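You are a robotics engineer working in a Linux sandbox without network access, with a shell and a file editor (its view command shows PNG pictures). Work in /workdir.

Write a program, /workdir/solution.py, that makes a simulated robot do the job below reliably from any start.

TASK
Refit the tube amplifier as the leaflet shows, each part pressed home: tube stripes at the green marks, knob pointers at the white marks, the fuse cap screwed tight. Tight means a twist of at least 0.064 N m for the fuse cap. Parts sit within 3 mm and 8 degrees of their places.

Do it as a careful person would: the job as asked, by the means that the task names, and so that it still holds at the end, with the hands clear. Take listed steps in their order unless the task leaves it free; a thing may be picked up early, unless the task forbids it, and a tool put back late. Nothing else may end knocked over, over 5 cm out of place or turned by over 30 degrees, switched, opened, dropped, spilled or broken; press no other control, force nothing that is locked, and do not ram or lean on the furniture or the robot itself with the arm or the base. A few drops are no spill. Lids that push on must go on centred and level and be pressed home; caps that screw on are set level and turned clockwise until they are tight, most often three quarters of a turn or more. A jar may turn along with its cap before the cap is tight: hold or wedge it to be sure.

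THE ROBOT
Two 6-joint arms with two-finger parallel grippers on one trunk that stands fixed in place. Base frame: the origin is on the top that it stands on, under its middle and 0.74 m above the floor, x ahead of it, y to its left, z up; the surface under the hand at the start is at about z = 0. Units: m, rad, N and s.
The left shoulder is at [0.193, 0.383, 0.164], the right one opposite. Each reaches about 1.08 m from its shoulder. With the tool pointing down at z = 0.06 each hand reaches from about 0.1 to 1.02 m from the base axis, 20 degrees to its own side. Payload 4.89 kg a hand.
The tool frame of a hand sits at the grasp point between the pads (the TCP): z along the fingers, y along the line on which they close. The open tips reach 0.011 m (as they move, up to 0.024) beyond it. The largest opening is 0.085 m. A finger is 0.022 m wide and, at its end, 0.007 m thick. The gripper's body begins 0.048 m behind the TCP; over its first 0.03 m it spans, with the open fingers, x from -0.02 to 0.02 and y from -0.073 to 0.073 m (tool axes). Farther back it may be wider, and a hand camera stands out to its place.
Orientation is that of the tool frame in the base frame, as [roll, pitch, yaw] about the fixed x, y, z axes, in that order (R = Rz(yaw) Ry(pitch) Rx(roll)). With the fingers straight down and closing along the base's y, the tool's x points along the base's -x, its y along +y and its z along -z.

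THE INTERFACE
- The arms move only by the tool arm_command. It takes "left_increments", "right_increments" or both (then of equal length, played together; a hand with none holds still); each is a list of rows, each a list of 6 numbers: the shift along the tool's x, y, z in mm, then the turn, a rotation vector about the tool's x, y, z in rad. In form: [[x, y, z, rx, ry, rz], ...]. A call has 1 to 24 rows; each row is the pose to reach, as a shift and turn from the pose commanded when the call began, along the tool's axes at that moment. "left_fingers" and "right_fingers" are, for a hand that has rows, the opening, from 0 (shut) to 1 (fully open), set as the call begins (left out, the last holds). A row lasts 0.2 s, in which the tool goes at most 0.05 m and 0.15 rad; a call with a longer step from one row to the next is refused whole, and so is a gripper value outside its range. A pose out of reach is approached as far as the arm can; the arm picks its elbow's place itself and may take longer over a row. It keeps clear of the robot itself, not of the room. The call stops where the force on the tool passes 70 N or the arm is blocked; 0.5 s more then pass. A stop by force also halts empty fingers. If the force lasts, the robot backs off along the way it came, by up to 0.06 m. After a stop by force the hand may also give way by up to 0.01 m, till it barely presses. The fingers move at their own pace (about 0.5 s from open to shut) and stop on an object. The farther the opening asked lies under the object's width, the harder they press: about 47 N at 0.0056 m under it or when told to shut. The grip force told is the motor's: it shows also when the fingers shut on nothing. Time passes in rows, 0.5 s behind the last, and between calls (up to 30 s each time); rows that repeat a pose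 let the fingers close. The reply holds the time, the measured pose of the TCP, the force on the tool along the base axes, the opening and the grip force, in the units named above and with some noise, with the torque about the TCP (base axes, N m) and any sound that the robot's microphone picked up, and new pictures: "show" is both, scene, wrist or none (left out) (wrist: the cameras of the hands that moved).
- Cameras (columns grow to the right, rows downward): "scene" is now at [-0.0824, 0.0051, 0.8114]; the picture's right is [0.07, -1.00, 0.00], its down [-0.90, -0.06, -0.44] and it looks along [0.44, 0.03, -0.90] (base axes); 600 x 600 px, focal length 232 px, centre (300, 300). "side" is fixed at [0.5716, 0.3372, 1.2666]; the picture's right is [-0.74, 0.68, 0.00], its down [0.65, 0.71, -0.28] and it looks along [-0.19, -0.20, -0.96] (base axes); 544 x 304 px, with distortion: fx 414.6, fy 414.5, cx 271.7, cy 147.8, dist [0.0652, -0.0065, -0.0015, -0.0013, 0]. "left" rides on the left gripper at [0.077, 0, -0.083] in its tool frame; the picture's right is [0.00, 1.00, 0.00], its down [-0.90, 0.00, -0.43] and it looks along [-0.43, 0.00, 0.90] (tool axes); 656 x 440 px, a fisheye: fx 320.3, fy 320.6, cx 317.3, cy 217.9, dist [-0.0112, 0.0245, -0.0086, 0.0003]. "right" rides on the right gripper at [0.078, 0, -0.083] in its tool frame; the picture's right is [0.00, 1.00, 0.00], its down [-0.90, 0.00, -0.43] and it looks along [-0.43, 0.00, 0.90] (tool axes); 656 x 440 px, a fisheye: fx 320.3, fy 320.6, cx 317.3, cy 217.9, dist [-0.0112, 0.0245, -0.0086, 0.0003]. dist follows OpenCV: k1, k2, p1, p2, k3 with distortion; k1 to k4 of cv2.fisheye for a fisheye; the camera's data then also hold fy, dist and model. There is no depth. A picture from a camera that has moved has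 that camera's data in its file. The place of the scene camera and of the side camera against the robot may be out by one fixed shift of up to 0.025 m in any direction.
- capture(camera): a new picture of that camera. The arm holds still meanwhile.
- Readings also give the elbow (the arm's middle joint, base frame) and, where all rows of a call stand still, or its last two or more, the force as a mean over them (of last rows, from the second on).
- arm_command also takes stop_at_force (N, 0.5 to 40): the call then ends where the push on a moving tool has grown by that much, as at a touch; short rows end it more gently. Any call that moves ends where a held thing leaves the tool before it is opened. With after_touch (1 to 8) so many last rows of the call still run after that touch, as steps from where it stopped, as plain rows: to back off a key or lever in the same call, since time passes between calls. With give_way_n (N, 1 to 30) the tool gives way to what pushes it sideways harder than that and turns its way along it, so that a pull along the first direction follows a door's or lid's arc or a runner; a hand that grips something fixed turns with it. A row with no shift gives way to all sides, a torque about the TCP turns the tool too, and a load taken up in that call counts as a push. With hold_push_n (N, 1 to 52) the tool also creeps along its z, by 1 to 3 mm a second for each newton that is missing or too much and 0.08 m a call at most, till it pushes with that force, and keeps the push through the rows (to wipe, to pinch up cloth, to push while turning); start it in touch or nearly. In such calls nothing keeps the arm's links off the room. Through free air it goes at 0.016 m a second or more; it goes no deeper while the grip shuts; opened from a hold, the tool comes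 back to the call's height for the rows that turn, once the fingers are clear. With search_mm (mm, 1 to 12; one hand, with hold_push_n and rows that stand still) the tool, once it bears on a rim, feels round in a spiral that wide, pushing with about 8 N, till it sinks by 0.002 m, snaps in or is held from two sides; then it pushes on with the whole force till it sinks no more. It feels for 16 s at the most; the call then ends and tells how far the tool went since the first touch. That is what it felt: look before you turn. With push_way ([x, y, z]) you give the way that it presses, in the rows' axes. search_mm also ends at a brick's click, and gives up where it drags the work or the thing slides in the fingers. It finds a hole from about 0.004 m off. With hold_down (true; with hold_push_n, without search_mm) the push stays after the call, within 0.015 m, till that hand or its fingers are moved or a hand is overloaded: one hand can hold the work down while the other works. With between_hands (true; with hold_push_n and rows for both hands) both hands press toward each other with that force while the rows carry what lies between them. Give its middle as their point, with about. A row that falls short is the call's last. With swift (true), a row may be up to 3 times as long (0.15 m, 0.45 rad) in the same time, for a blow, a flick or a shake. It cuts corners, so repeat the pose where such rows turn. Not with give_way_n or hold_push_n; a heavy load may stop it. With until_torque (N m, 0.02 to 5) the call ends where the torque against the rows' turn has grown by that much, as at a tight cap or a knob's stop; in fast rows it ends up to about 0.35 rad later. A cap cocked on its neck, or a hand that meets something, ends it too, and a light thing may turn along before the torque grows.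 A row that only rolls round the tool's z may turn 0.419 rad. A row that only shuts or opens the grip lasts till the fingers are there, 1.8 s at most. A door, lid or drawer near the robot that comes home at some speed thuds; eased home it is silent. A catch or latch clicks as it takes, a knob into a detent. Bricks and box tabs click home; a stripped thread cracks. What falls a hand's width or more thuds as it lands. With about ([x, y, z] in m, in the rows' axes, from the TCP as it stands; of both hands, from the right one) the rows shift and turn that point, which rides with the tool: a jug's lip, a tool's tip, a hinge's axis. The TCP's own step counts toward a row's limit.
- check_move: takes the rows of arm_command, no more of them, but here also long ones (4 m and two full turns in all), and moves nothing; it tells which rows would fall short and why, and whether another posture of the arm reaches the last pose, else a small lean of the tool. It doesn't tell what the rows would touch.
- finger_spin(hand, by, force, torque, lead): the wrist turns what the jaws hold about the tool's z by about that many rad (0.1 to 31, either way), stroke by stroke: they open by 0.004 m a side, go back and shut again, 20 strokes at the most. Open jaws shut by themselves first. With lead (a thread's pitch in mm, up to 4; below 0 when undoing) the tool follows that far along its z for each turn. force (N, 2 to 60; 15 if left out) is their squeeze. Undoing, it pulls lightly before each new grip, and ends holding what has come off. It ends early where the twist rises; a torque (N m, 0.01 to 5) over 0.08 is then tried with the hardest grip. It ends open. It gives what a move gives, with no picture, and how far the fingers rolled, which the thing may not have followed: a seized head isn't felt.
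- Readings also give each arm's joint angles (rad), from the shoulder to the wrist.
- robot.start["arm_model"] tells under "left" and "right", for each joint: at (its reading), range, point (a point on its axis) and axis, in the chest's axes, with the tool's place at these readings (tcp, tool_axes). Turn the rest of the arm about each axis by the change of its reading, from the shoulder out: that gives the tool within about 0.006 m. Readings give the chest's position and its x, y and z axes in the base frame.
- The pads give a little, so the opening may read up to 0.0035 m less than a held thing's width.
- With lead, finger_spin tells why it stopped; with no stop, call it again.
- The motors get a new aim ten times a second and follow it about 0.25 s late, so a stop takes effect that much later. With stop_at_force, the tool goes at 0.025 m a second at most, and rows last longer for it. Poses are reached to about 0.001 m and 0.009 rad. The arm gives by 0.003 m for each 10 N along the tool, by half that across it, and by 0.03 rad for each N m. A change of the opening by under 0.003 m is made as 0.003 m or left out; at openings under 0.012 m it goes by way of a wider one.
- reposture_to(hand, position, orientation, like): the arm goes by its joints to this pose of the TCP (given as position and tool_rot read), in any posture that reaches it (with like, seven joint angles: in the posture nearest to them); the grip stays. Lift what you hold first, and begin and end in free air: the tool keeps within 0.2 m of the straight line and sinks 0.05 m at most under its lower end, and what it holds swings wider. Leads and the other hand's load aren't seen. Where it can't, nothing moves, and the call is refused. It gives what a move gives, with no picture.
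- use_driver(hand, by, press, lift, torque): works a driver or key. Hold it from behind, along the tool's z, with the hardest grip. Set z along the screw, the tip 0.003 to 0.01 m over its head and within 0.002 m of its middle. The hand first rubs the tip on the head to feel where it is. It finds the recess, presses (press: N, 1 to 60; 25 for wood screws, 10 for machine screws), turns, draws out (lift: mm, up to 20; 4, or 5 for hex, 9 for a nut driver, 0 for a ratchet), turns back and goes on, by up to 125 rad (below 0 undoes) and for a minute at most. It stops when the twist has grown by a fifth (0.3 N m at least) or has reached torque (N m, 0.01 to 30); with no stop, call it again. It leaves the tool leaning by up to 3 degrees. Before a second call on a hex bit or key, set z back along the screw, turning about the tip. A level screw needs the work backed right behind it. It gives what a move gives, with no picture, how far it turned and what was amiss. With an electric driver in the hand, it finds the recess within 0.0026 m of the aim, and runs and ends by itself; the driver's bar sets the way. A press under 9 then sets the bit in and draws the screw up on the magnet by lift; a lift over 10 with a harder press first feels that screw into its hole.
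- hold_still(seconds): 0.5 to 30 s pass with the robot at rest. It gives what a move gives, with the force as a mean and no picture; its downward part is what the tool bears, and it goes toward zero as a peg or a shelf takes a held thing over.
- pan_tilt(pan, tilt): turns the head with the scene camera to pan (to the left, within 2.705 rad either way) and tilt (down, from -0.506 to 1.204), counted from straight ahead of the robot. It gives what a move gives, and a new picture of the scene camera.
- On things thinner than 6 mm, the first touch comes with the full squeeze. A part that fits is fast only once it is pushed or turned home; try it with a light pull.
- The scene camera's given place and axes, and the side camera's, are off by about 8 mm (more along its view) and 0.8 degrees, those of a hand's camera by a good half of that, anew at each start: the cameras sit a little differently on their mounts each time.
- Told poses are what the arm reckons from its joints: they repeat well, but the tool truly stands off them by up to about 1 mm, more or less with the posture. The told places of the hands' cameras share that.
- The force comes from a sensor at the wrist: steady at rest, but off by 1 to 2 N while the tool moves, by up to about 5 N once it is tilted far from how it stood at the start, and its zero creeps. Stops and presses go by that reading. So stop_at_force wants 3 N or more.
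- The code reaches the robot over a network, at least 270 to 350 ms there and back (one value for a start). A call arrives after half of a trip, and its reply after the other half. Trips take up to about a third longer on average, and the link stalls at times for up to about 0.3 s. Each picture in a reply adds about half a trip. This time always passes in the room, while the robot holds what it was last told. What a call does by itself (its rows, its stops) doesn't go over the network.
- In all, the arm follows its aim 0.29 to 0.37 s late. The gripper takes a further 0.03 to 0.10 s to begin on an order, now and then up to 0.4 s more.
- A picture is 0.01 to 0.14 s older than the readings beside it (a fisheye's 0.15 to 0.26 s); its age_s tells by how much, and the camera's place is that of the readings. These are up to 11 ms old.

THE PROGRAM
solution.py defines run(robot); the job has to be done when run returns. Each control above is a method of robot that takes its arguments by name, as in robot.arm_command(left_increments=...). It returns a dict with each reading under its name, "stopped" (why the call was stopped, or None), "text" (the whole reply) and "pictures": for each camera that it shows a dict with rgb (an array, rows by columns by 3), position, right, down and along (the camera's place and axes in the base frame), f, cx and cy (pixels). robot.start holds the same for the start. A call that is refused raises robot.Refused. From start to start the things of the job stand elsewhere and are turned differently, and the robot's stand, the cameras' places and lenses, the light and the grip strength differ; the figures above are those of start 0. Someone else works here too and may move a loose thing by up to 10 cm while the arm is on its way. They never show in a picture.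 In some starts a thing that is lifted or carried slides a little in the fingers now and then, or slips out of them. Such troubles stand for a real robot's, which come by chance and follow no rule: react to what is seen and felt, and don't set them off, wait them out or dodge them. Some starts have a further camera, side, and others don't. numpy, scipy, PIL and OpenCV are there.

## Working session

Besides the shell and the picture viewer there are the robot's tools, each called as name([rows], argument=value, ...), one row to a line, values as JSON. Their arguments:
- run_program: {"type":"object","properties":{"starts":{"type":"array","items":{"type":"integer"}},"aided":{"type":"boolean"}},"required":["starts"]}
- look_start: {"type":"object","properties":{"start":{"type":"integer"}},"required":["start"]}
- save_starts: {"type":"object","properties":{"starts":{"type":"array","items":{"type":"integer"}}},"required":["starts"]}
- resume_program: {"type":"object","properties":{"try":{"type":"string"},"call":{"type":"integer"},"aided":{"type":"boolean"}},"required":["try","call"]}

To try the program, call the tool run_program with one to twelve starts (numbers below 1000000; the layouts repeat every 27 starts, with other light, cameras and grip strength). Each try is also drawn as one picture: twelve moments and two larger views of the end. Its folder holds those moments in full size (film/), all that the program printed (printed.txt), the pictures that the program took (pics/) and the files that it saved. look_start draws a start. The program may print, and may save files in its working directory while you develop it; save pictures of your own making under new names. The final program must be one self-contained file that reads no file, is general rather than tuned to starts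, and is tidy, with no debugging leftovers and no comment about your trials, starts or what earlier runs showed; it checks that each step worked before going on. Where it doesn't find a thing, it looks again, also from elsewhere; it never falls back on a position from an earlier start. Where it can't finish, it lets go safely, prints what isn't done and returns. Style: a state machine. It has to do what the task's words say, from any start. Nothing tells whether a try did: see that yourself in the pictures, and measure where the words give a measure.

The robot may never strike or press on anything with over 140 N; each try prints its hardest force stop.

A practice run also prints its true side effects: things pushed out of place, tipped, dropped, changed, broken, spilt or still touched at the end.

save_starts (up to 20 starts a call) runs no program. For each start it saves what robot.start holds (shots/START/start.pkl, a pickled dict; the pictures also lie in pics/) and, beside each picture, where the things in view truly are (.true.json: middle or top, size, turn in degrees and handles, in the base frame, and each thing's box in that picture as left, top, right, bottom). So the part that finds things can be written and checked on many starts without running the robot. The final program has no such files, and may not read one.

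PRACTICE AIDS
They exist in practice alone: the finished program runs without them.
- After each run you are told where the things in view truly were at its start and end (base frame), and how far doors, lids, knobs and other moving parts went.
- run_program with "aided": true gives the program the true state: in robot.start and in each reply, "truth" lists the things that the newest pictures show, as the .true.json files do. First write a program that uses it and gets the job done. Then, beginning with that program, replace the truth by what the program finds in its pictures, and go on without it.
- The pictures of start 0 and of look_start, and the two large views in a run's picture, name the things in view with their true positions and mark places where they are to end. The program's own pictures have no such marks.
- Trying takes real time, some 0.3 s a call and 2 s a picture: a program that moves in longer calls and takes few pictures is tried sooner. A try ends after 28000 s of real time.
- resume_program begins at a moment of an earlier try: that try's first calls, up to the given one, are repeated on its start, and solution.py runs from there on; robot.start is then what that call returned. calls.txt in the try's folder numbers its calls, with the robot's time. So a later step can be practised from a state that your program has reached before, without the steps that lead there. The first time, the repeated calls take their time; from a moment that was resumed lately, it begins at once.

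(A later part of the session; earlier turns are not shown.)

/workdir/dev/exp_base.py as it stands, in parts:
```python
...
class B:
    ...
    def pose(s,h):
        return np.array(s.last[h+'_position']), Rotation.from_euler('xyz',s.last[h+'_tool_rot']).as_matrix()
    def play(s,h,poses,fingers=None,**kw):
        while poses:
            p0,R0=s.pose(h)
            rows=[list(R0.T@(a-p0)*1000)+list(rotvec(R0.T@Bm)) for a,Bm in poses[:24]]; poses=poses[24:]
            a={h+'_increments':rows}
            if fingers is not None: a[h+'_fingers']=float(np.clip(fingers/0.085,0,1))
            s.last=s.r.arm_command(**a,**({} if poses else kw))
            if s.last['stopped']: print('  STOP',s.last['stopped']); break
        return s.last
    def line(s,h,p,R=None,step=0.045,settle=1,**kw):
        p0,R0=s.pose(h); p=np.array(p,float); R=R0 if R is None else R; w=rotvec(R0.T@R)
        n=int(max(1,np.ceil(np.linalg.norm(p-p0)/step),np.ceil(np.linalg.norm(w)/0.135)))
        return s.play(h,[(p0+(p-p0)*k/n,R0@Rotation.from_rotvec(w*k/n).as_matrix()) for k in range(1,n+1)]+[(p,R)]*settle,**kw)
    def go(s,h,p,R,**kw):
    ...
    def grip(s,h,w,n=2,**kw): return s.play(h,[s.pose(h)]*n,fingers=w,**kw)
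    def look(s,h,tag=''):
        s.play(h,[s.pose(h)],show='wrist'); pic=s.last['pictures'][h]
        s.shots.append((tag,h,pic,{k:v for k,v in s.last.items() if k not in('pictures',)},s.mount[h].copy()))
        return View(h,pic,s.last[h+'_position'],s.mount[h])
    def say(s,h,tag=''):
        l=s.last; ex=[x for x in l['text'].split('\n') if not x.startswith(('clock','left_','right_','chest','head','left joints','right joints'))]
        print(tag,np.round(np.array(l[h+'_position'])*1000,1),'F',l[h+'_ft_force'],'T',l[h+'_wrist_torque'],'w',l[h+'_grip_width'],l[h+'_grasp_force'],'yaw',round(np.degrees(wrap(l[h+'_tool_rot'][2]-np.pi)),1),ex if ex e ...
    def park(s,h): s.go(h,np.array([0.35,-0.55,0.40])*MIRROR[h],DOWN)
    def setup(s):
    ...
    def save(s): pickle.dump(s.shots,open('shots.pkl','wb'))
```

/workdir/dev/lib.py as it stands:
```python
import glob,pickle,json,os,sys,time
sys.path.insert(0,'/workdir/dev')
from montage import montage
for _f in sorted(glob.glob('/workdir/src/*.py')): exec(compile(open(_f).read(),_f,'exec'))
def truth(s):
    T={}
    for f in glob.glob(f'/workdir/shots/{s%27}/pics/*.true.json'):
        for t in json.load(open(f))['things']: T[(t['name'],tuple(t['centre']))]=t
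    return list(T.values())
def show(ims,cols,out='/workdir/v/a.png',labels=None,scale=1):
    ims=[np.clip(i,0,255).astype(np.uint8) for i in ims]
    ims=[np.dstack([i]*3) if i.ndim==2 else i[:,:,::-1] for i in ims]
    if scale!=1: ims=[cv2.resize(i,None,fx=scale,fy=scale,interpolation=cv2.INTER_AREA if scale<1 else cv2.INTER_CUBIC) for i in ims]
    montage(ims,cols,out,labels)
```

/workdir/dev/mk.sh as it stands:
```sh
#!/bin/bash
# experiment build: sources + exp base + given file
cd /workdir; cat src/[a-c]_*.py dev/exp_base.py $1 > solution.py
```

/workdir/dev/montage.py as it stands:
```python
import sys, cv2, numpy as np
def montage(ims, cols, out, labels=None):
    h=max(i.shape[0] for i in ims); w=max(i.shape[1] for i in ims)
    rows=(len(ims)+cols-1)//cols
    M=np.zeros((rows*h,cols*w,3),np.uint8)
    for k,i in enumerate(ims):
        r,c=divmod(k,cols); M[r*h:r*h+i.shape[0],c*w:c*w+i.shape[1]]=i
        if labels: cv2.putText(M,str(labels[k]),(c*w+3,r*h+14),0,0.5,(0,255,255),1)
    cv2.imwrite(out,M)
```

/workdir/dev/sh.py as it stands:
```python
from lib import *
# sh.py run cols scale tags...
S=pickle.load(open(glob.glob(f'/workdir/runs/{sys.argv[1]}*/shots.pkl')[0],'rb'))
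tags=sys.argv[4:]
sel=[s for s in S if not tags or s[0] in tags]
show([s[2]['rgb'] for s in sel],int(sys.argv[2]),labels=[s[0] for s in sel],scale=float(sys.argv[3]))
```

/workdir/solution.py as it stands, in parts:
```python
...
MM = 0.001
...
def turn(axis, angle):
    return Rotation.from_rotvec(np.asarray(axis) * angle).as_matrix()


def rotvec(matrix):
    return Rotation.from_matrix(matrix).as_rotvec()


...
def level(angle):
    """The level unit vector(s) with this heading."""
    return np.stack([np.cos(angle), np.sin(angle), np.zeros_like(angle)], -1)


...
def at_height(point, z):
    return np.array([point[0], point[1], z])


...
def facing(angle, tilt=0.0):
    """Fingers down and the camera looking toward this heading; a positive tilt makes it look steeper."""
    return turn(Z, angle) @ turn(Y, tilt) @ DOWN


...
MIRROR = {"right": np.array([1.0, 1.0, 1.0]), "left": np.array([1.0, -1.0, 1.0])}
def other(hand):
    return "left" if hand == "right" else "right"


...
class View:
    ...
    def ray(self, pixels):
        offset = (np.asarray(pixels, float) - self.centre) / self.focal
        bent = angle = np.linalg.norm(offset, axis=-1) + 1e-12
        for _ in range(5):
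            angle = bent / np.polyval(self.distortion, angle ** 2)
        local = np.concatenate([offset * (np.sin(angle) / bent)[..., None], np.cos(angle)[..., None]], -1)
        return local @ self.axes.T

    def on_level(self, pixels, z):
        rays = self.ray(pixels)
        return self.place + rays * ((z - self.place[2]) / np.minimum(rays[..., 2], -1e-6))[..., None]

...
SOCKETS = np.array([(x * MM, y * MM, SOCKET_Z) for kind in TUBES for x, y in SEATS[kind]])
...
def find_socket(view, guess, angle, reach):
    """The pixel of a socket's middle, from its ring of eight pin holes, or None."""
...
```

View /workdir/v/a.png

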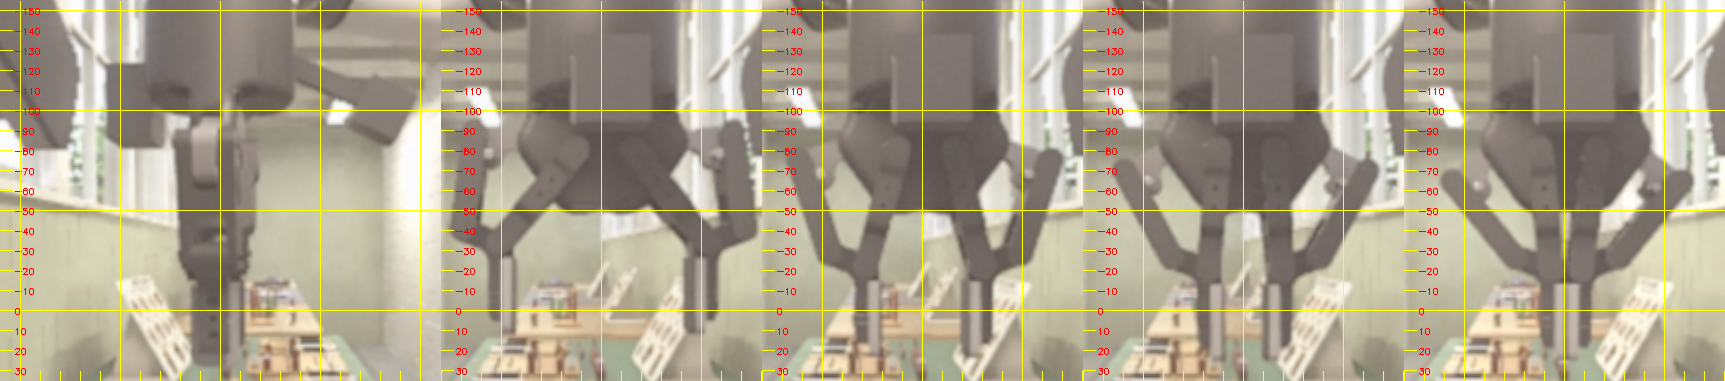

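```bash
cd /workdir
cat > dev/e2.py <<'E'
def take_lying(b,h,c,top,off,w,zc,flip=False):
    # c centre, top heading of the top end, grip 'off' along top from centre; top at tool -x unless flip
    R=facing(top+(np.pi if flip else 0)); p=np.array([c[0],c[1],0])+off*level(top)
    b.go(h,p+[0,0,0.2],R,fingers=w+0.016); b.line(h,p+[0,0,0.06]); b.look(h,'above'); b.line(h,p+[0,0,max(0.027,zc+0.008)],step=0.01); b.grip(h,0.0,4); b.say(h,'gripped'); b.look(h,'lying')
    dz=b.pose(h)[0][2]-zc
    b.line(h,p+[0,0,0.3]); b.say(h,'lifted'); return dz
def handover(b,h,dz,ahead,w,flip=False,roll=np.pi/2):
    # ahead: the taker's TCP along the axis from the picker's TCP
    g=other(h); sg=MIRROR[g][1]  # +1 if the picker is left
    H=np.array([0.33,0,0.27]); s=np.sqrt(0.5)
    zP=np.array([0,-sg*s,-s]); a=np.array([0,-sg*s,s]); xP=a if flip else -a
    RP=np.c_[xP,np.cross(zP,xP),zP]
    b.go(h,H-dz*zP,RP); 
    zT=-a; RT=np.c_[zP,np.cross(zT,zP),zT]@turn(Z,roll*sg)
    b.go(g,H+(ahead+0.06)*a,RT,fingers=w+0.016); b.look(g,'before take'); b.line(g,H+ahead*a,RT,step=0.015); b.look(g,'around'); b.look(h,'giver')
    b.grip(g,0.0,4); b.say(g,'taker'); b.say(h,'giver'); b.grip(h,0.06,3); b.say(g,'taker alone'); b.line(h,H-(dz+0.06)*zP); b.look(h,'giver back'); b.look(g,'taken')
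    b.park(h); return g
def trial(b,h,s,R,z0,z1,offs,force=30):
    for dx,dy in offs:
        p=s+[dx*MM,dy*MM,0]; b.line(h,at_height(p,z0),R,settle=2)
        b.line(h,at_height(p,z1),R,step=0.002,stop_at_force=5); b.say(h,f'try {dx} {dy}')
        b.look(h,'touch')
        if (dx,dy)!=offs[-1]: b.line(h,at_height(b.pose(h)[0],z0))
    t=b.last['clock']; b.play(h,[b.pose(h)]*2,hold_push_n=force,search_mm=4); b.say(h,'search'); print('took',b.last['clock']-t); b.look(h,'in')
def run(robot):
    b=B(robot); b.setup()
    # capacitor
    dz=take_lying(b,'right',(0.514,-0.219),np.radians(-11),-0.010,0.029,0.0145)
    h=handover(b,'right',dz,0.040+0.001,0.029); amp=b.amp[h]
    s=amp([0.074,0.058,0]); R=facing(-np.pi/2); b.go(h,s+[0,0,0.25],R); b.look(h,'held')
    trial(b,h,s,R,0.135,0.115,[(0,-6),(2,0),(0,2.5)]); b.grip(h,0.045,3); b.line(h,s+[0,0,0.3]); b.look(h,'after'); b.park(h)
    # red tube from the rack
    h='left'; amp=b.amp[h]; R=facing(np.radians(0)); c=np.array([0.259,0.388,0])
    b.go(h,c+[0,0,0.2],R,fingers=0.045); b.line(h,c+[0,0,0.072],step=0.02); b.grip(h,0.0,4); b.say(h,'red gripped'); b.line(h,c+[0,0,0.26]); b.look(h,'held')
    s=amp([-0.05,-0.082,0]); R=facing(amp.angle); b.go(h,s+[0,0,0.26],R)
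    trial(b,h,s,R,0.145,0.12,[(0,-6),(0,2.5)]); b.grip(h,0.045,3); b.line(h,s+[0,0,0.3]); b.look(h,'after'); b.park(h)
    # can
    dz=take_lying(b,'right',(0.528,-0.299),np.radians(-165),-0.010,0.038,0.019,flip=True)
    h=handover(b,'right',dz,0.051-0.004,0.038,flip=True); amp=b.amp[h]
    s=amp([-0.05,-0.082,0]); R=facing(0); b.go(h,s+[0,0,0.3],R); b.look(h,'held')
    trial(b,h,s,R,0.22,0.13,[(0,0),(0,2.5)]); b.grip(h,0.055,3); b.line(h,s+[0,0,0.3]); b.look(h,'after')
    # fuse
    R=facing(-np.pi/2); c=np.array([0.25,0.322,0])
    b.go(h,c+[0,0,0.25],R,fingers=0.022); b.line(h,c+[0,0,0.09]); b.look(h,'fuse above'); b.line(h,c+[0,0,0.047],step=0.02); b.grip(h,0.0,4); b.say(h,'fuse gripped'); b.line(h,c+[0,0,0.26]); b.look(h,'held')
    s=amp([-0.05,-0.145,0]); R=facing(np.pi/2); b.go(h,s+[0,0,0.26],R)
    trial(b,h,s,R,0.126,0.100,[(0,0),(1,0),(0,2)],force=12); b.grip(h,0.022,3); b.line(h,s+[0,0,0.13]); b.look(h,'after'); b.line(h,s+[0,0,0.3]); b.park(h)
    # knob at (0.215,-0.161)
    h='right'; amp=b.amp[h]; R=facing(np.radians(94+90)); c=np.array([0.215,-0.161,0])
    b.go(h,c+[0,0,0.2],R,fingers=0.04); b.line(h,c+[0,0,0.07]); b.look(h,'knob above'); b.line(h,c+[0,0,0.03],step=0.01); b.grip(h,0.0,4); b.say(h,'knob gripped'); b.line(h,c+[0,0,0.26]); b.look(h,'held')
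    s=amp([-0.098,0.041,0]); R=facing(0); b.go(h,s+[0,0,0.26],R)
    trial(b,h,s,R,0.11,0.085,[(0,6),(0,1),(0,2.5)]); b.grip(h,0.04,3); b.line(h,s+[0,0,0.13]); b.look(h,'after'); b.line(h,s+[0,0,0.3])
    b.save()
E
dev/mk.sh dev/e2.py; sed -i "s/if s.last\['stopped'\]: print('  STOP',s.last\['stopped'\]); break/if s.last['stopped']: break/" dev/exp_base.py; sed -i "s/ex if ex else '')/[x[:200].replace('the force on the tool changed by as much as was asked; the commanded pose now lies on the row',\"touch\")[:(40 if 'was asked' in x else 300)] for x in ex] if ex else '')/" dev/exp_base.py; dev/mk.sh dev/e2.py; python3 -m py_compile solution.py
```

```text
(no output)
```

run_program(starts=[0], aided=true)

```text
start 0: the program ran to its end; ended at 436 s after 161 calls; force stops 0; side effects: none; picture: runs/009_start0/film.png
truly, at the start (base frame, m): cartridge fuse middle [0.25, 0.322, 0.02], turned -98.0 degrees; brown based tube middle [0.563, 0.341, 0.02], turned 46.0 degrees; blue capacitor middle [0.514, -0.219, 0.015], turned 169.0 degrees; blue capacitor middle [0.535, 0.003, 0.015], turned 180.0 degrees; black based tube middle [0.399, 0.435, 0.055], turned -128.0 degrees; black based tube middle [0.381, 0.305, 0.055], turned -86.0 degrees; black based tube middle [0.325, 0.379, 0.055], turned -63.0 degrees; black based tube middle [0.268, 0.453, 0.055], turned -113.0 degrees; red based tube middle [0.333, 0.444, 0.042], turned -73.0 degrees; shield can middle [0.528, -0.299, 0.019], turned -165.0 degrees; red based tube middle [0.316, 0.313, 0.042], turned -133.0 degrees; shield can middle [0.422, -0.219, 0.019], turned -78.0 degrees; red based tube middle [0.259, 0.388, 0.042], turned -90.0 degrees; shield can middle [0.528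, -0.452, 0.019], turned 146.0 degrees; pointer knob middle [0.215, -0.161, 0.01], turned 94.0 degrees; pointer knob middle [0.086, -0.162, 0.01], turned -51.0 degrees
truly, at the end (base frame, m): cartridge fuse middle [0.25, 0.322, 0.02], turned -98.0 degrees; brown based tube middle [0.563, 0.341, 0.02], turned 46.0 degrees; blue capacitor middle [0.43, 0.11, 0.091], turned 179.0 degrees; blue capacitor middle [0.535, 0.003, 0.015], turned 180.0 degrees; black based tube middle [0.399, 0.435, 0.055], turned -128.0 degrees; black based tube middle [0.381, 0.305, 0.055], turned -86.0 degrees; black based tube middle [0.325, 0.379, 0.055], turned -63.0 degrees; black based tube middle [0.268, 0.453, 0.055], turned -113.0 degrees; red based tube middle [0.333, 0.444, 0.042], turned -73.0 degrees; shield can middle [0.304, -0.032, 0.097], turned -90.0 degrees; red based tube middle [0.316, 0.313, 0.042], turned -133.0 degrees; shield can middle [0.422, -0.219, 0.019], turned -78.0 degrees; red based tube middle [0.259, 0.388, 0.042], turned -90.0 degrees; shield can middle [0.528, -0.452, 0.019], turned 146.0 degrees; pointer knob middle [0.256, 0.091, 0.069], turned -90.0 degrees; pointer knob middle [0.086, -0.162, 0.01], turned -51.0 degrees
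0001, 0.0, 0.0]']
took 19.599999999999994
gripped [ 537.2 -296.5   26.8] F [-0.1, -0.2, 1.0] T [0.03, 0.06, 0.04] w 0.0376 46.6 yaw 15.2 
lifted [ 538.6 -296.3  299.9] F [0.0, 0.0, -0.6] T [0.01, -0.02, 0.0] w 0.0376 46.0 yaw 15.2 
taker [330.4  33.2 303.6] F [0.7, -1.4, 0.0] T [0.42, 0.01, -0.11] w 0.038 46.4 yaw -0.1 
giver [330.7  -5.1 276. ] F [0.0, 3.4, -2.5] T [-0.48, -0.06, -0.01] w 0.0376 46.4 yaw -90.5 
taker alone [330.4  33.2 303.5] F [1.2, 0.7, -0.6] T [-0.1, 0.09, -0.09] w 0.038 46.9 yaw -0.2 
try 0 0 [304.2 -32.6 136. ] F [0.3, -0.3, 2.1] T [0.03, 0.02, 0.02] w 0.038 46.5 yaw -0.1 ["stopped in row 20 (left hand): touch's l"]
try 0 2.5 [303.8 -30.3 148.2] F [-0.4, -0.5, 0.6] T [0.03, -0.04, 0.0] w 0.038 46.7 yaw -0.1 ["stopped in row 15 (left hand): touch's l"]
search [303.7 -32.7 134.2] F [-2.8, 5.8, 0.0] T [-0.26, -0.17, 0.11] w 0.038 46.0 yaw -0.4 ['the left tool went since the first touch: [0.0001, -0.0019, -0.0017]', 'heard: snap', 'stopped in row 2 (left hand): it sank and bears again, or is held from two sides; the commanded pose is now the measured one']
took 10.399999999999977
fuse gripped [250.4 321.1  62.3] F [0.4, 0.2, 0.8] T [-0.02, 0.05, 0.01] w 0.0 37.2 yaw -90.4 
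try 0 0 [303.4 -95.6 100. ] F [0.2, 0.0, 1.1] T [-0.02, 0.03, 0.04] w 0.0 37.5 yaw 90.1 
try 1 0 [305.1 -95.6  99.9] F [-0.2, -0.2, 0.9] T [0.03, -0.04, 0.01] w 0.0 37.3 yaw 89.8 
try 0 2 [303.7 -92.6 100.1] F [0.1, -0.3, 2.1] T [-0.02, 0.08, 0.01] w 0.0 36.9 yaw 90.1 
search [302.6 -93.4  99.9] F [2.2, -1.4, 9.5] T [-0.07, 0.06, 0.02] w 0.0 36.8 yaw 90.1 ['the left tool went since the first touch: [-0.0009, -0.0007, 0.0]']
took 17.80000000000001
knob gripped [ 214.7 -160.8   30.2] F [0.2, -0.4, 0.6] T [0.07, 0.02, 0.02] w 0.022 46.9 yaw -175.8 
try 0 6 [256.6  97.9 102.2] F [0.0, -0.1, 0.8] T [0.01, 0.01, 0.01] w 0.022 46.7 yaw 0.2 ["stopped in row 7 (right hand): touch's l"]
try 0 1 [256.3  92.  101.1] F [0.5, -1.0, 0.3] T [0.05, -0.04, 0.01] w 0.022 46.7 yaw -0.3 ["stopped in row 8 (right hand): touch's l"]
try 0 2.5 [256.2  93.6 102.3] F [-0.1, 0.0, 1.2] T [0.01, -0.04, 0.02] w 0.022 47.1 yaw 0.2 ["stopped in row 7 (right hand): touch's l"]
search [256.9  91.2  89.3] F [-0.1, -0.2, 2.1] T [0.05, -0.07, 0.02] w 0.022 46.9 yaw 0.2 ['the right tool went since the first touch: [0.0007, -0.0025, -0.013]', 'heard: snap', 'stopped in row 2 (right hand): it sank and bears again, or is held from two sides; the commanded pose is now the measured one']
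took 5.800000000000011
```

```bash
cd /workdir; sed -n 3,26p runs/009_start0/printed.txt | cut -c1-330; grep -i -n "short\|no ik" runs/009_start0/printed.txt | cut -c1-300; python3 -c "
import sys; sys.path.insert(0,'dev')
from lib import *
S=pickle.load(open('runs/009_start0/shots.pkl','rb'))
print([(i,s[0]) for i,s in enumerate(S)])
"
```

```text
gripped [ 504.3 -217.7   27.7] F [-0.3, -0.1, 0.7] T [0.0, -0.04, 0.0] w 0.0288 46.5 yaw -11.0 
lifted [ 505.  -216.5  299.8] F [0.2, -0.1, -0.8] T [-0.01, 0.04, -0.01] w 0.0288 46.3 yaw -11.0 
taker [330.1  29.5 299. ] F [1.1, 3.9, -0.3] T [-0.02, 0.12, 0.1] w 0.0288 47.3 yaw 0.0 
giver [330.9  -9.  279.2] F [0.0, -1.6, -2.2] T [0.07, -0.11, -0.21] w 0.0288 46.7 yaw 89.3 
taker alone [330.1  28.7 298.8] F [1.2, 1.0, -0.4] T [-0.1, 0.1, -0.07] w 0.0288 46.8 yaw 0.0 
try 0 -6 [428.4 101.4 129.1] F [0.0, 0.4, 1.7] T [-0.07, 0.01, 0.01] w 0.0288 46.8 yaw -90.0 ["stopped in row 6 (left hand): touch's li"]
try 2 0 [429.1 107.8 127.4] F [-1.1, 0.8, 0.9] T [0.02, 0.13, 0.02] w 0.0288 46.7 yaw -90.0 ["stopped in row 6 (left hand): touch's li"]
try 0 2.5 [428.4 109.6 126.9] F [0.2, -2.9, 0.6] T [-0.18, -0.05, 0.0] w 0.0288 46.8 yaw -90.0 ["stopped in row 7 (left hand): touch's li"]
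search [432.3 111.4 121.3] F [-0.7, -0.5, 1.5] T [0.0, -0.13, 0.04] w 0.0288 46.0 yaw -90.0 ['the left tool went since the first touch: [0.0039, 0.0019, -0.0043]', 'stopped in row 2 (left hand): it sank and bears again, or is held from two sides; the commanded pose is now the measured one']
took 17.700000000000003
red gripped [259.7 387.6 115.5] F [-0.7, 0.0, 0.6] T [0.01, -0.11, 0.01] w 0.0 33.9 yaw -0.2 
try 0 -6 [303.5 -38.2 119.9] F [-0.4, -0.1, 0.6] T [0.03, -0.07, 0.02] w 0.0 34.2 yaw -0.1 
try 0 2.5 [303.8 -30.4 119.9] F [-0.1, 0.3, 1.0] T [-0.04, -0.02, 0.03] w 0.0 34.3 yaw 0.2 
search [304.2 -30.   95.1] F [-1.0, 1.3, 8.5] T [0.12, 0.15, -0.01] w 0.0 34.3 yaw 0.2 ['the left tool went since the first touch: [0.0001, 0.0, 0.0]']
took 19.599999999999994
gripped [ 537.2 -296.5   26.8] F [-0.1, -0.2, 1.0] T [0.03, 0.06, 0.04] w 0.0376 46.6 yaw 15.2 
lifted [ 538.6 -296.3  299.9] F [0.0, 0.0, -0.6] T [0.01, -0.02, 0.0] w 0.0376 46.0 yaw 15.2 
taker [330.4  33.2 303.6] F [0.7, -1.4, 0.0] T [0.42, 0.01, -0.11] w 0.038 46.4 yaw -0.1 
giver [330.7  -5.1 276. ] F [0.0, 3.4, -2.5] T [-0.48, -0.06, -0.01] w 0.0376 46.4 yaw -90.5 
taker alone [330.4  33.2 303.5] F [1.2, 0.7, -0.6] T [-0.1, 0.09, -0.09] w 0.038 46.9 yaw -0.2 
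try 0 0 [304.2 -32.6 136. ] F [0.3, -0.3, 2.1] T [0.03, 0.02, 0.02] w 0.038 46.5 yaw -0.1 ["stopped in row 20 (left hand): touch's l"]
try 0 2.5 [303.8 -30.3 148.2] F [-0.4, -0.5, 0.6] T [0.03, -0.04, 0.0] w 0.038 46.7 yaw -0.1 ["stopped in row 15 (left hand): touch's l"]
search [303.7 -32.7 134.2] F [-2.8, 5.8, 0.0] T [-0.26, -0.17, 0.11] w 0.038 46.0 yaw -0.4 ['the left tool went since the first touch: [0.0001, -0.0019, -0.0017]', 'heard: snap', 'stopped in row 2 (left hand): it sank and bears again, or is held from two sides; the commanded pose is now the measured one']
took 10.399999999999977
[(0, 'above'), (1, 'lying'), (2, 'before take'), (3, 'around'), (4, 'giver'), (5, 'giver back'), (6, 'taken'), (7, 'held'), (8, 'touch'), (9, 'touch'), (10, 'touch'), (11, 'in'), (12, 'after'), (13, 'held'), (14, 'touch'), (15, 'touch'), (16, 'in'), (17, 'after'), (18, 'above'), (19, 'lying'), (20, 'before take'), (21, 'around'), (22, 'giver'), (23, 'giver back'), (24, 'taken'), (25, 'held'), (26, 'touch'), (27, 'touch'), (28, 'in'), (29, 'after'), (30, 'fuse above'), (31, 'held'), (32, 'touch'), (33, 'touch'), (34, 'touch'), (35, 'in'), (36, 'after'), (37, 'knob above'), (38, 'held'), (39, 'touch'), (40, 'touch'), (41, 'touch'), (42, 'in'), (43, 'after')]
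```

```bash
cd /workdir; python3 -c "
import sys; sys.path.insert(0,'dev')
from lib import *
S=pickle.load(open('runs/009_start0/shots.pkl','rb'))
I=[1,2,5,7,8,11,12,19,20,23,25,29,30,37,38,42,43,24]
show([S[i][2]['rgb'][60:420,160:480] for i in I],6,labels=[f'{i} {S[i][0]}' for i in I],scale=1)
"
```

```text
(no output)
```

View /workdir/v/a.png

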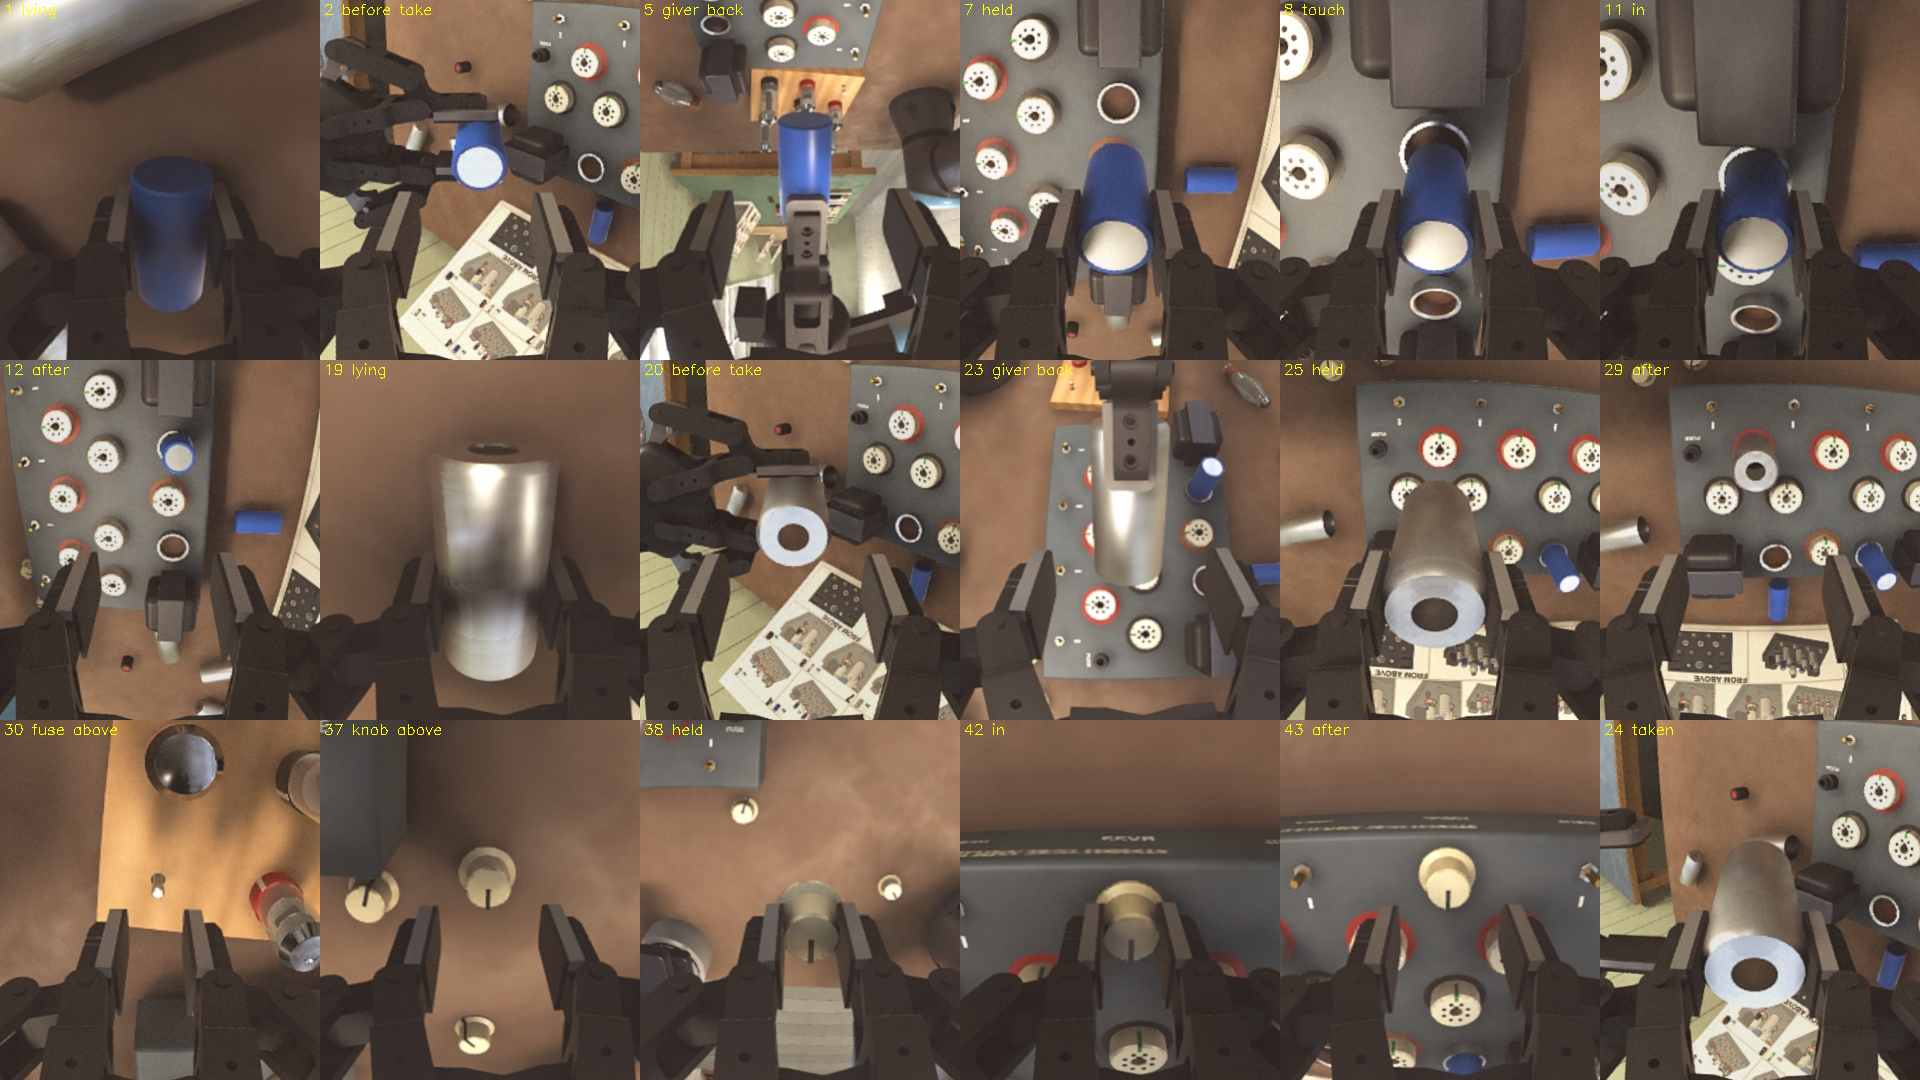

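```bash
cd /workdir
python3 - <<'E'
s=open('/workdir/dev/e2.py').read()
s=s[:s.index('def run(robot)')]
s+='''
def steps(b,h,s,R,z0,n,fmax=40,dz=0.001):
    b.line(h,at_height(s,z0),R,settle=2); b.line(h,at_height(s,z0),R,settle=1)
    for k in range(n):
        b.last=b.r.arm_command(**{h+'_increments':[[0,0,dz*1000,0,0,0]]*2}); b.say(h,'  step')
        if b.last[h+'_ft_force'][2]>fmax: break
def chk(b,h,p,R):
    p0,R0=b.pose(h); r=b.r.check_move(**{h+'_increments':[list(R0.T@(np.array(p)-p0)*1000)+list(rotvec(R0.T@R))]}); print('CHK',{k:v for k,v in r.items() if k not in('truth','pictures')})
def run(robot):
    b=B(robot); b.setup()
    h='left'; b.go(h,(0.259,0.388,0.2),facing(0)); chk(b,h,(0.259,0.388,0.072),facing(0)); chk(b,h,(0.259,0.388,0.15),facing(0)); b.line(h,(0.259,0.388,0.105)); b.say(h,'low'); b.line(h,(0.259,0.388,0.25)); b.park(h)
    dz=take_lying(b,'right',(0.514,-0.219),np.radians(-11),-0.010,0.029,0.0145)
    h=handover(b,'right',dz,0.040+0.001,0.029); amp=b.amp[h]
    s=amp([0.074,0.058,0]); R=facing(-np.pi/2); b.go(h,s+[0,0,0.25],R); b.look(h,'held')
    steps(b,h,s,R,0.131,24); b.look(h,'in'); b.grip(h,0.045,3); b.line(h,s+[0,0,0.3]); b.look(h,'after')
    # red tube from the rack
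    h='left'; amp=b.amp[h]; R=facing(np.radians(-43)); c=np.array([0.316,0.313,0])
    b.go(h,c+[0,0,0.2],R,fingers=0.045); b.line(h,c+[0,0,0.072],step=0.02); b.grip(h,0.0,4); b.say(h,'red gripped'); b.line(h,c+[0,0,0.26]); b.look(h,'held')
    s=amp([-0.05,-0.082,0]); R=facing(amp.angle); b.go(h,s+[0,0,0.26],R)
    trial(b,h,s,R,0.145,0.12,[(0,-6),(0,2.5)]); b.grip(h,0.045,3); b.line(h,s+[0,0,0.3]); b.look(h,'after')
    # fuse
    R=facing(np.pi/2); c=np.array([0.25,0.322,0])
    b.go(h,c+[0,0,0.25],R,fingers=0.022); b.line(h,c+[0,0,0.09]); b.look(h,'fuse above'); b.line(h,c+[0,0,0.049],step=0.02); b.grip(h,0.0,4); b.say(h,'fuse gripped'); b.line(h,c+[0,0,0.26]); b.look(h,'held')
    s=amp([-0.05,-0.145,0]); R=facing(np.pi/2); b.go(h,s+[0,0,0.26],R)
    for dx,dy in [(0,4),(0,1.5),(0,0)]:
        p=s+[dx*MM,dy*MM,0]; b.line(h,at_height(p,0.127),R,settle=2); b.line(h,at_height(p,0.095),R,step=0.002,stop_at_force=5); b.say(h,f'try {dx} {dy}'); b.look(h,'touch')
        if dy: b.line(h,at_height(b.pose(h)[0],0.127))
    b.grip(h,0.022,3); b.say(h,'released'); b.line(h,s+[0,0,0.125]); b.look(h,'after'); b.grip(h,0.0,3); b.line(h,at_height(s,0.085),R,step=0.002,stop_at_force=5); b.say(h,'fuse top'); steps(b,h,s,R,b.pose(h)[0][2],8,20)
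    b.line(h,s+[0,0,0.3]); b.park(h)
    # fuse cap
    h='right'; amp=b.amp[h]; b.go(h,(0.38,-0.29,0.12),facing(0)); v=b.look(h,'cap'); red=v.rgb[...,0]-1.5*v.rgb[...,1]; m=red>0.6*red.max(); uv=np.argwhere(m).mean(0)[::-1]
    b.go(h,(0.34,-0.25,0.12),facing(1.57)); v2=b.look(h,'cap'); red=v2.rgb[...,0]-1.5*v2.rgb[...,1]; m=(red>0.6*red.max()); uv2=np.argwhere(m).mean(0)[::-1]
    A=np.zeros((3,3));y=np.zeros(3)
    for c,u in ((v,uv),(v2,uv2)):
        d=c.ray(u);M=np.eye(3)-np.outer(d,d);A+=M;y+=M@c.place
    c=np.linalg.solve(A,y); print('cap top',c); R=facing(np.pi/2)
    b.go(h,at_height(c,0.1),R,fingers=0.036); b.line(h,at_height(c,0.03),step=0.02,settle=2); b.grip(h,0.0,4); b.say(h,'cap gripped'); b.line(h,at_height(c,0.26)); b.look(h,'held')
    s=amp([-0.05,-0.145,0]); R=facing(np.pi/2); b.go(h,s+[0,0,0.26],R); b.line(h,at_height(s,0.125),R,settle=2); b.line(h,at_height(s,0.125),R); b.line(h,at_height(s,0.09),R,step=0.002,stop_at_force=5); b.say(h,'cap touch'); b.look(h,'touch')
    for k in range(8):
        b.last=robot.arm_command(right_increments=[[0,0,0,0,0,0.13*j] for j in range(1,9)],hold_push_n=5,until_torque=0.15); b.say(h,'turned')
        if 'torque' in (b.last['stopped'] or ''): break
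        b.grip(h,0.03,3); b.line(h,at_height(s,b.pose(h)[0][2]),R); b.grip(h,0.0,4); b.say(h,'  regrip')
    b.last=robot.hold_still(seconds=1); b.say(h,'still'); b.grip(h,0.03,3); b.line(h,s+[0,0,0.13]); b.look(h,'after'); b.line(h,s+[0,0,0.3]); b.park(h)
    # brown tube
    dz=take_lying(b,'left',(0.563,0.341),np.radians(-44),-0.033,0.034,0.018)
    h=handover(b,'left',dz,0.033+0.059-0.003,0.034); amp=b.amp[h]
    b.go(h,(0.45,-0.35,0.3),facing(0)); b.look(h,'held'); b.grip(h,0.06,4); b.say(h,'dropped'); b.look(h,'after')
    # is the amplifier fixed?
    s=amp([-0.06,-0.19,0.062]); b.go(h,s+[0,0,0.1],facing(0),fingers=0); b.line(h,s); b.line(h,s+[0,0.035,0],step=0.002,stop_at_force=40); b.say(h,'push'); b.line(h,s); b.line(h,s+[0,0,0.2]); b.go(h,(0.36,-0.01,0.26),facing(0,0.2)); v=b.look(h,'amp'); print([None if (u:=find_socket(v,q,0,0.02)) is None else np.round((v.on_level(u,q[2])-q)*1000,1) for q in amp(SOCKETS)])
    b.save()
'''
open('/workdir/dev/e3.py','w').write(s)
E
dev/mk.sh dev/e3.py; python3 -m py_compile solution.py
```

```text
(no output)
```

run_program(starts=[0], aided=true)

```text
start 0: the program ran to its end; ended at 411 s after 193 calls; force stops 1, the hardest at 70 N; side effects: none; picture: runs/010_start0/film.png
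truly, at the start (base frame, m): cartridge fuse middle [0.25, 0.322, 0.02], turned -98.0 degrees; brown based tube middle [0.563, 0.341, 0.02], turned 46.0 degrees; blue capacitor middle [0.514, -0.219, 0.015], turned 169.0 degrees; blue capacitor middle [0.535, 0.003, 0.015], turned 180.0 degrees; black based tube middle [0.399, 0.435, 0.055], turned -128.0 degrees; black based tube middle [0.381, 0.305, 0.055], turned -86.0 degrees; black based tube middle [0.325, 0.379, 0.055], turned -63.0 degrees; black based tube middle [0.268, 0.453, 0.055], turned -113.0 degrees; red based tube middle [0.333, 0.444, 0.042], turned -73.0 degrees; shield can middle [0.528, -0.299, 0.019], turned -165.0 degrees; red based tube middle [0.316, 0.313, 0.042], turned -133.0 degrees; shield can middle [0.422, -0.219, 0.019], turned -78.0 degrees; red based tube middle [0.259, 0.388, 0.042], turned -90.0 degrees; shield can middle [0.528, -0.452, 0.019], turned 146.0 degrees; pointer knob middle [0.215, -0.161, 0.01], turned 94.0 degrees; pointer knob middle [0.086, -0.162, 0.01], turned -51.0 degrees
truly, at the end (base frame, m): cartridge fuse middle [0.25, 0.322, 0.02], turned -98.0 degrees; brown based tube middle [0.517, -0.351, 0.02], turned 90.0 degrees; blue capacitor middle [0.429, 0.112, 0.086], turned 180.0 degrees; blue capacitor middle [0.535, 0.003, 0.015], turned 180.0 degrees; black based tube middle [0.399, 0.435, 0.055], turned -128.0 degrees; black based tube middle [0.381, 0.305, 0.055], turned -86.0 degrees; black based tube middle [0.325, 0.379, 0.055], turned -63.0 degrees; black based tube middle [0.268, 0.453, 0.055], turned -113.0 degrees; red based tube middle [0.333, 0.444, 0.042], turned -73.0 degrees; shield can middle [0.528, -0.299, 0.019], turned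 -165.0 degrees; red based tube middle [0.303, -0.026, 0.093], turned -90.0 degrees; shield can middle [0.422, -0.219, 0.019], turned -78.0 degrees; red based tube middle [0.259, 0.388, 0.042], turned -90.0 degrees; shield can middle [0.528, -0.452, 0.019], turned 146.0 degrees; pointer knob middle [0.215, -0.161, 0.01], turned 94.0 degrees; pointer knob middle [0.086, -0.162, 0.01], turned -51.0 degrees
01, 0.04] w 0.0 36.2 yaw 90.2 
turned [303.9 -93.7 100.1] F [-0.5, 0.1, 4.4] T [0.07, 0.03, 0.0] w 0.0 36.0 yaw 30.2 
  regrip [303.9 -95.3 100.1] F [0.0, -0.3, 0.9] T [0.07, -0.04, 0.02] w 0.0 0.0 yaw 90.6 ['stops so far: 1, the hardest at 70 N', 'stopped in row 2 (right hand): the force on the tool passed its limit at 70 N (the readings are from after the stop); the commanded pose is now the measured one']
turned [303.5 -95.3 100.1] F [-2.0, -1.1, 6.7] T [0.04, 0.05, 0.03] w 0.0 0.1 yaw 30.7 ['stops so far: 1, the hardest at 70 N']
  regrip [303.1 -95.  100. ] F [-2.5, -1.9, 7.0] T [0.08, 0.05, -0.01] w 0.0 36.4 yaw 90.3 ['stops so far: 1, the hardest at 70 N']
turned [303.4 -95.3 100. ] F [-1.9, -1.2, 7.0] T [0.06, 0.02, 0.04] w 0.0 35.9 yaw 30.9 ['stops so far: 1, the hardest at 70 N']
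  regrip [304.3 -94.4  97.8] F [-1.6, -0.3, 0.2] T [0.06, -0.19, 0.05] w 0.0108 47.2 yaw 89.8 ['stops so far: 1, the hardest at 70 N']
turned [304.3 -94.3  97.7] F [-0.4, 0.0, 1.0] T [0.02, -0.03, 0.06] w 0.0108 46.1 yaw 88.8 ['stops so far: 1, the hardest at 70 N', 'stopped in row 2 (right hand): the torque grew by the amount asked; the commanded pose is now the measured one']
still [304.3 -94.3  97.7] F [-0.2, 0.0, 0.6] T [0.03, -0.16, 0.11] w 0.0108 46.9 yaw 89.3 ['stops so far: 1, the hardest at 70 N']
gripped [539.8 364.1  26.9] F [-0.2, 0.2, 0.8] T [-0.01, -0.04, 0.02] w 0.0353 46.6 yaw -43.9 ['stops so far: 1, the hardest at 70 N']
lifted [537.7 363.9 299.9] F [-0.2, 0.5, -0.8] T [-0.06, 0.0, 0.0] w 0.0353 46.3 yaw -43.9 ['stops so far: 1, the hardest at 70 N']
taker [329.2 -63.5 333.1] F [-0.9, 0.7, 1.1] T [0.13, -0.15, -0.03] w 0.0337 47.2 yaw 0.1 ['stops so far: 1, the hardest at 70 N']
giver [330.1   7.2 275.2] F [2.0, 1.2, -3.8] T [0.02, 0.2, -0.09] w 0.0347 44.9 yaw -90.1 ['stops so far: 1, the hardest at 70 N']
taker alone [329.3 -63.2 332.4] F [-0.6, 1.7, -1.6] T [0.01, -0.14, -0.1] w 0.0337 46.8 yaw -0.0 ['stops so far: 1, the hardest at 70 N']
dropped [ 451.5 -349.4  299.4] F [-0.2, -0.1, 0.3] T [-0.01, -0.02, 0.01] w 0.0605 0.1 yaw 0.0 ['heard: thud', 'stops so far: 1, the hardest at 70 N']
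push [ 293.  -127.6   61.2] F [0.3, -0.3, 0.3] T [0.06, 0.07, 0.01] w 0.0 37.6 yaw -0.4 ['stops so far: 1, the hardest at 70 N', "stopped in row 12 (right hand): touch's "]
[array([ 0.4,  5. , -0. ]), array([ 1.6,  5.6, -0. ]), array([ 0.9,  5.7, -0. ]), array([-0.1,  5.7, -0. ]), array([-0.8,  5.6, -0. ]), array([ 1.3,  6.3, -0. ]), array([ 0.3,  6.3, -0. ]), None]
```

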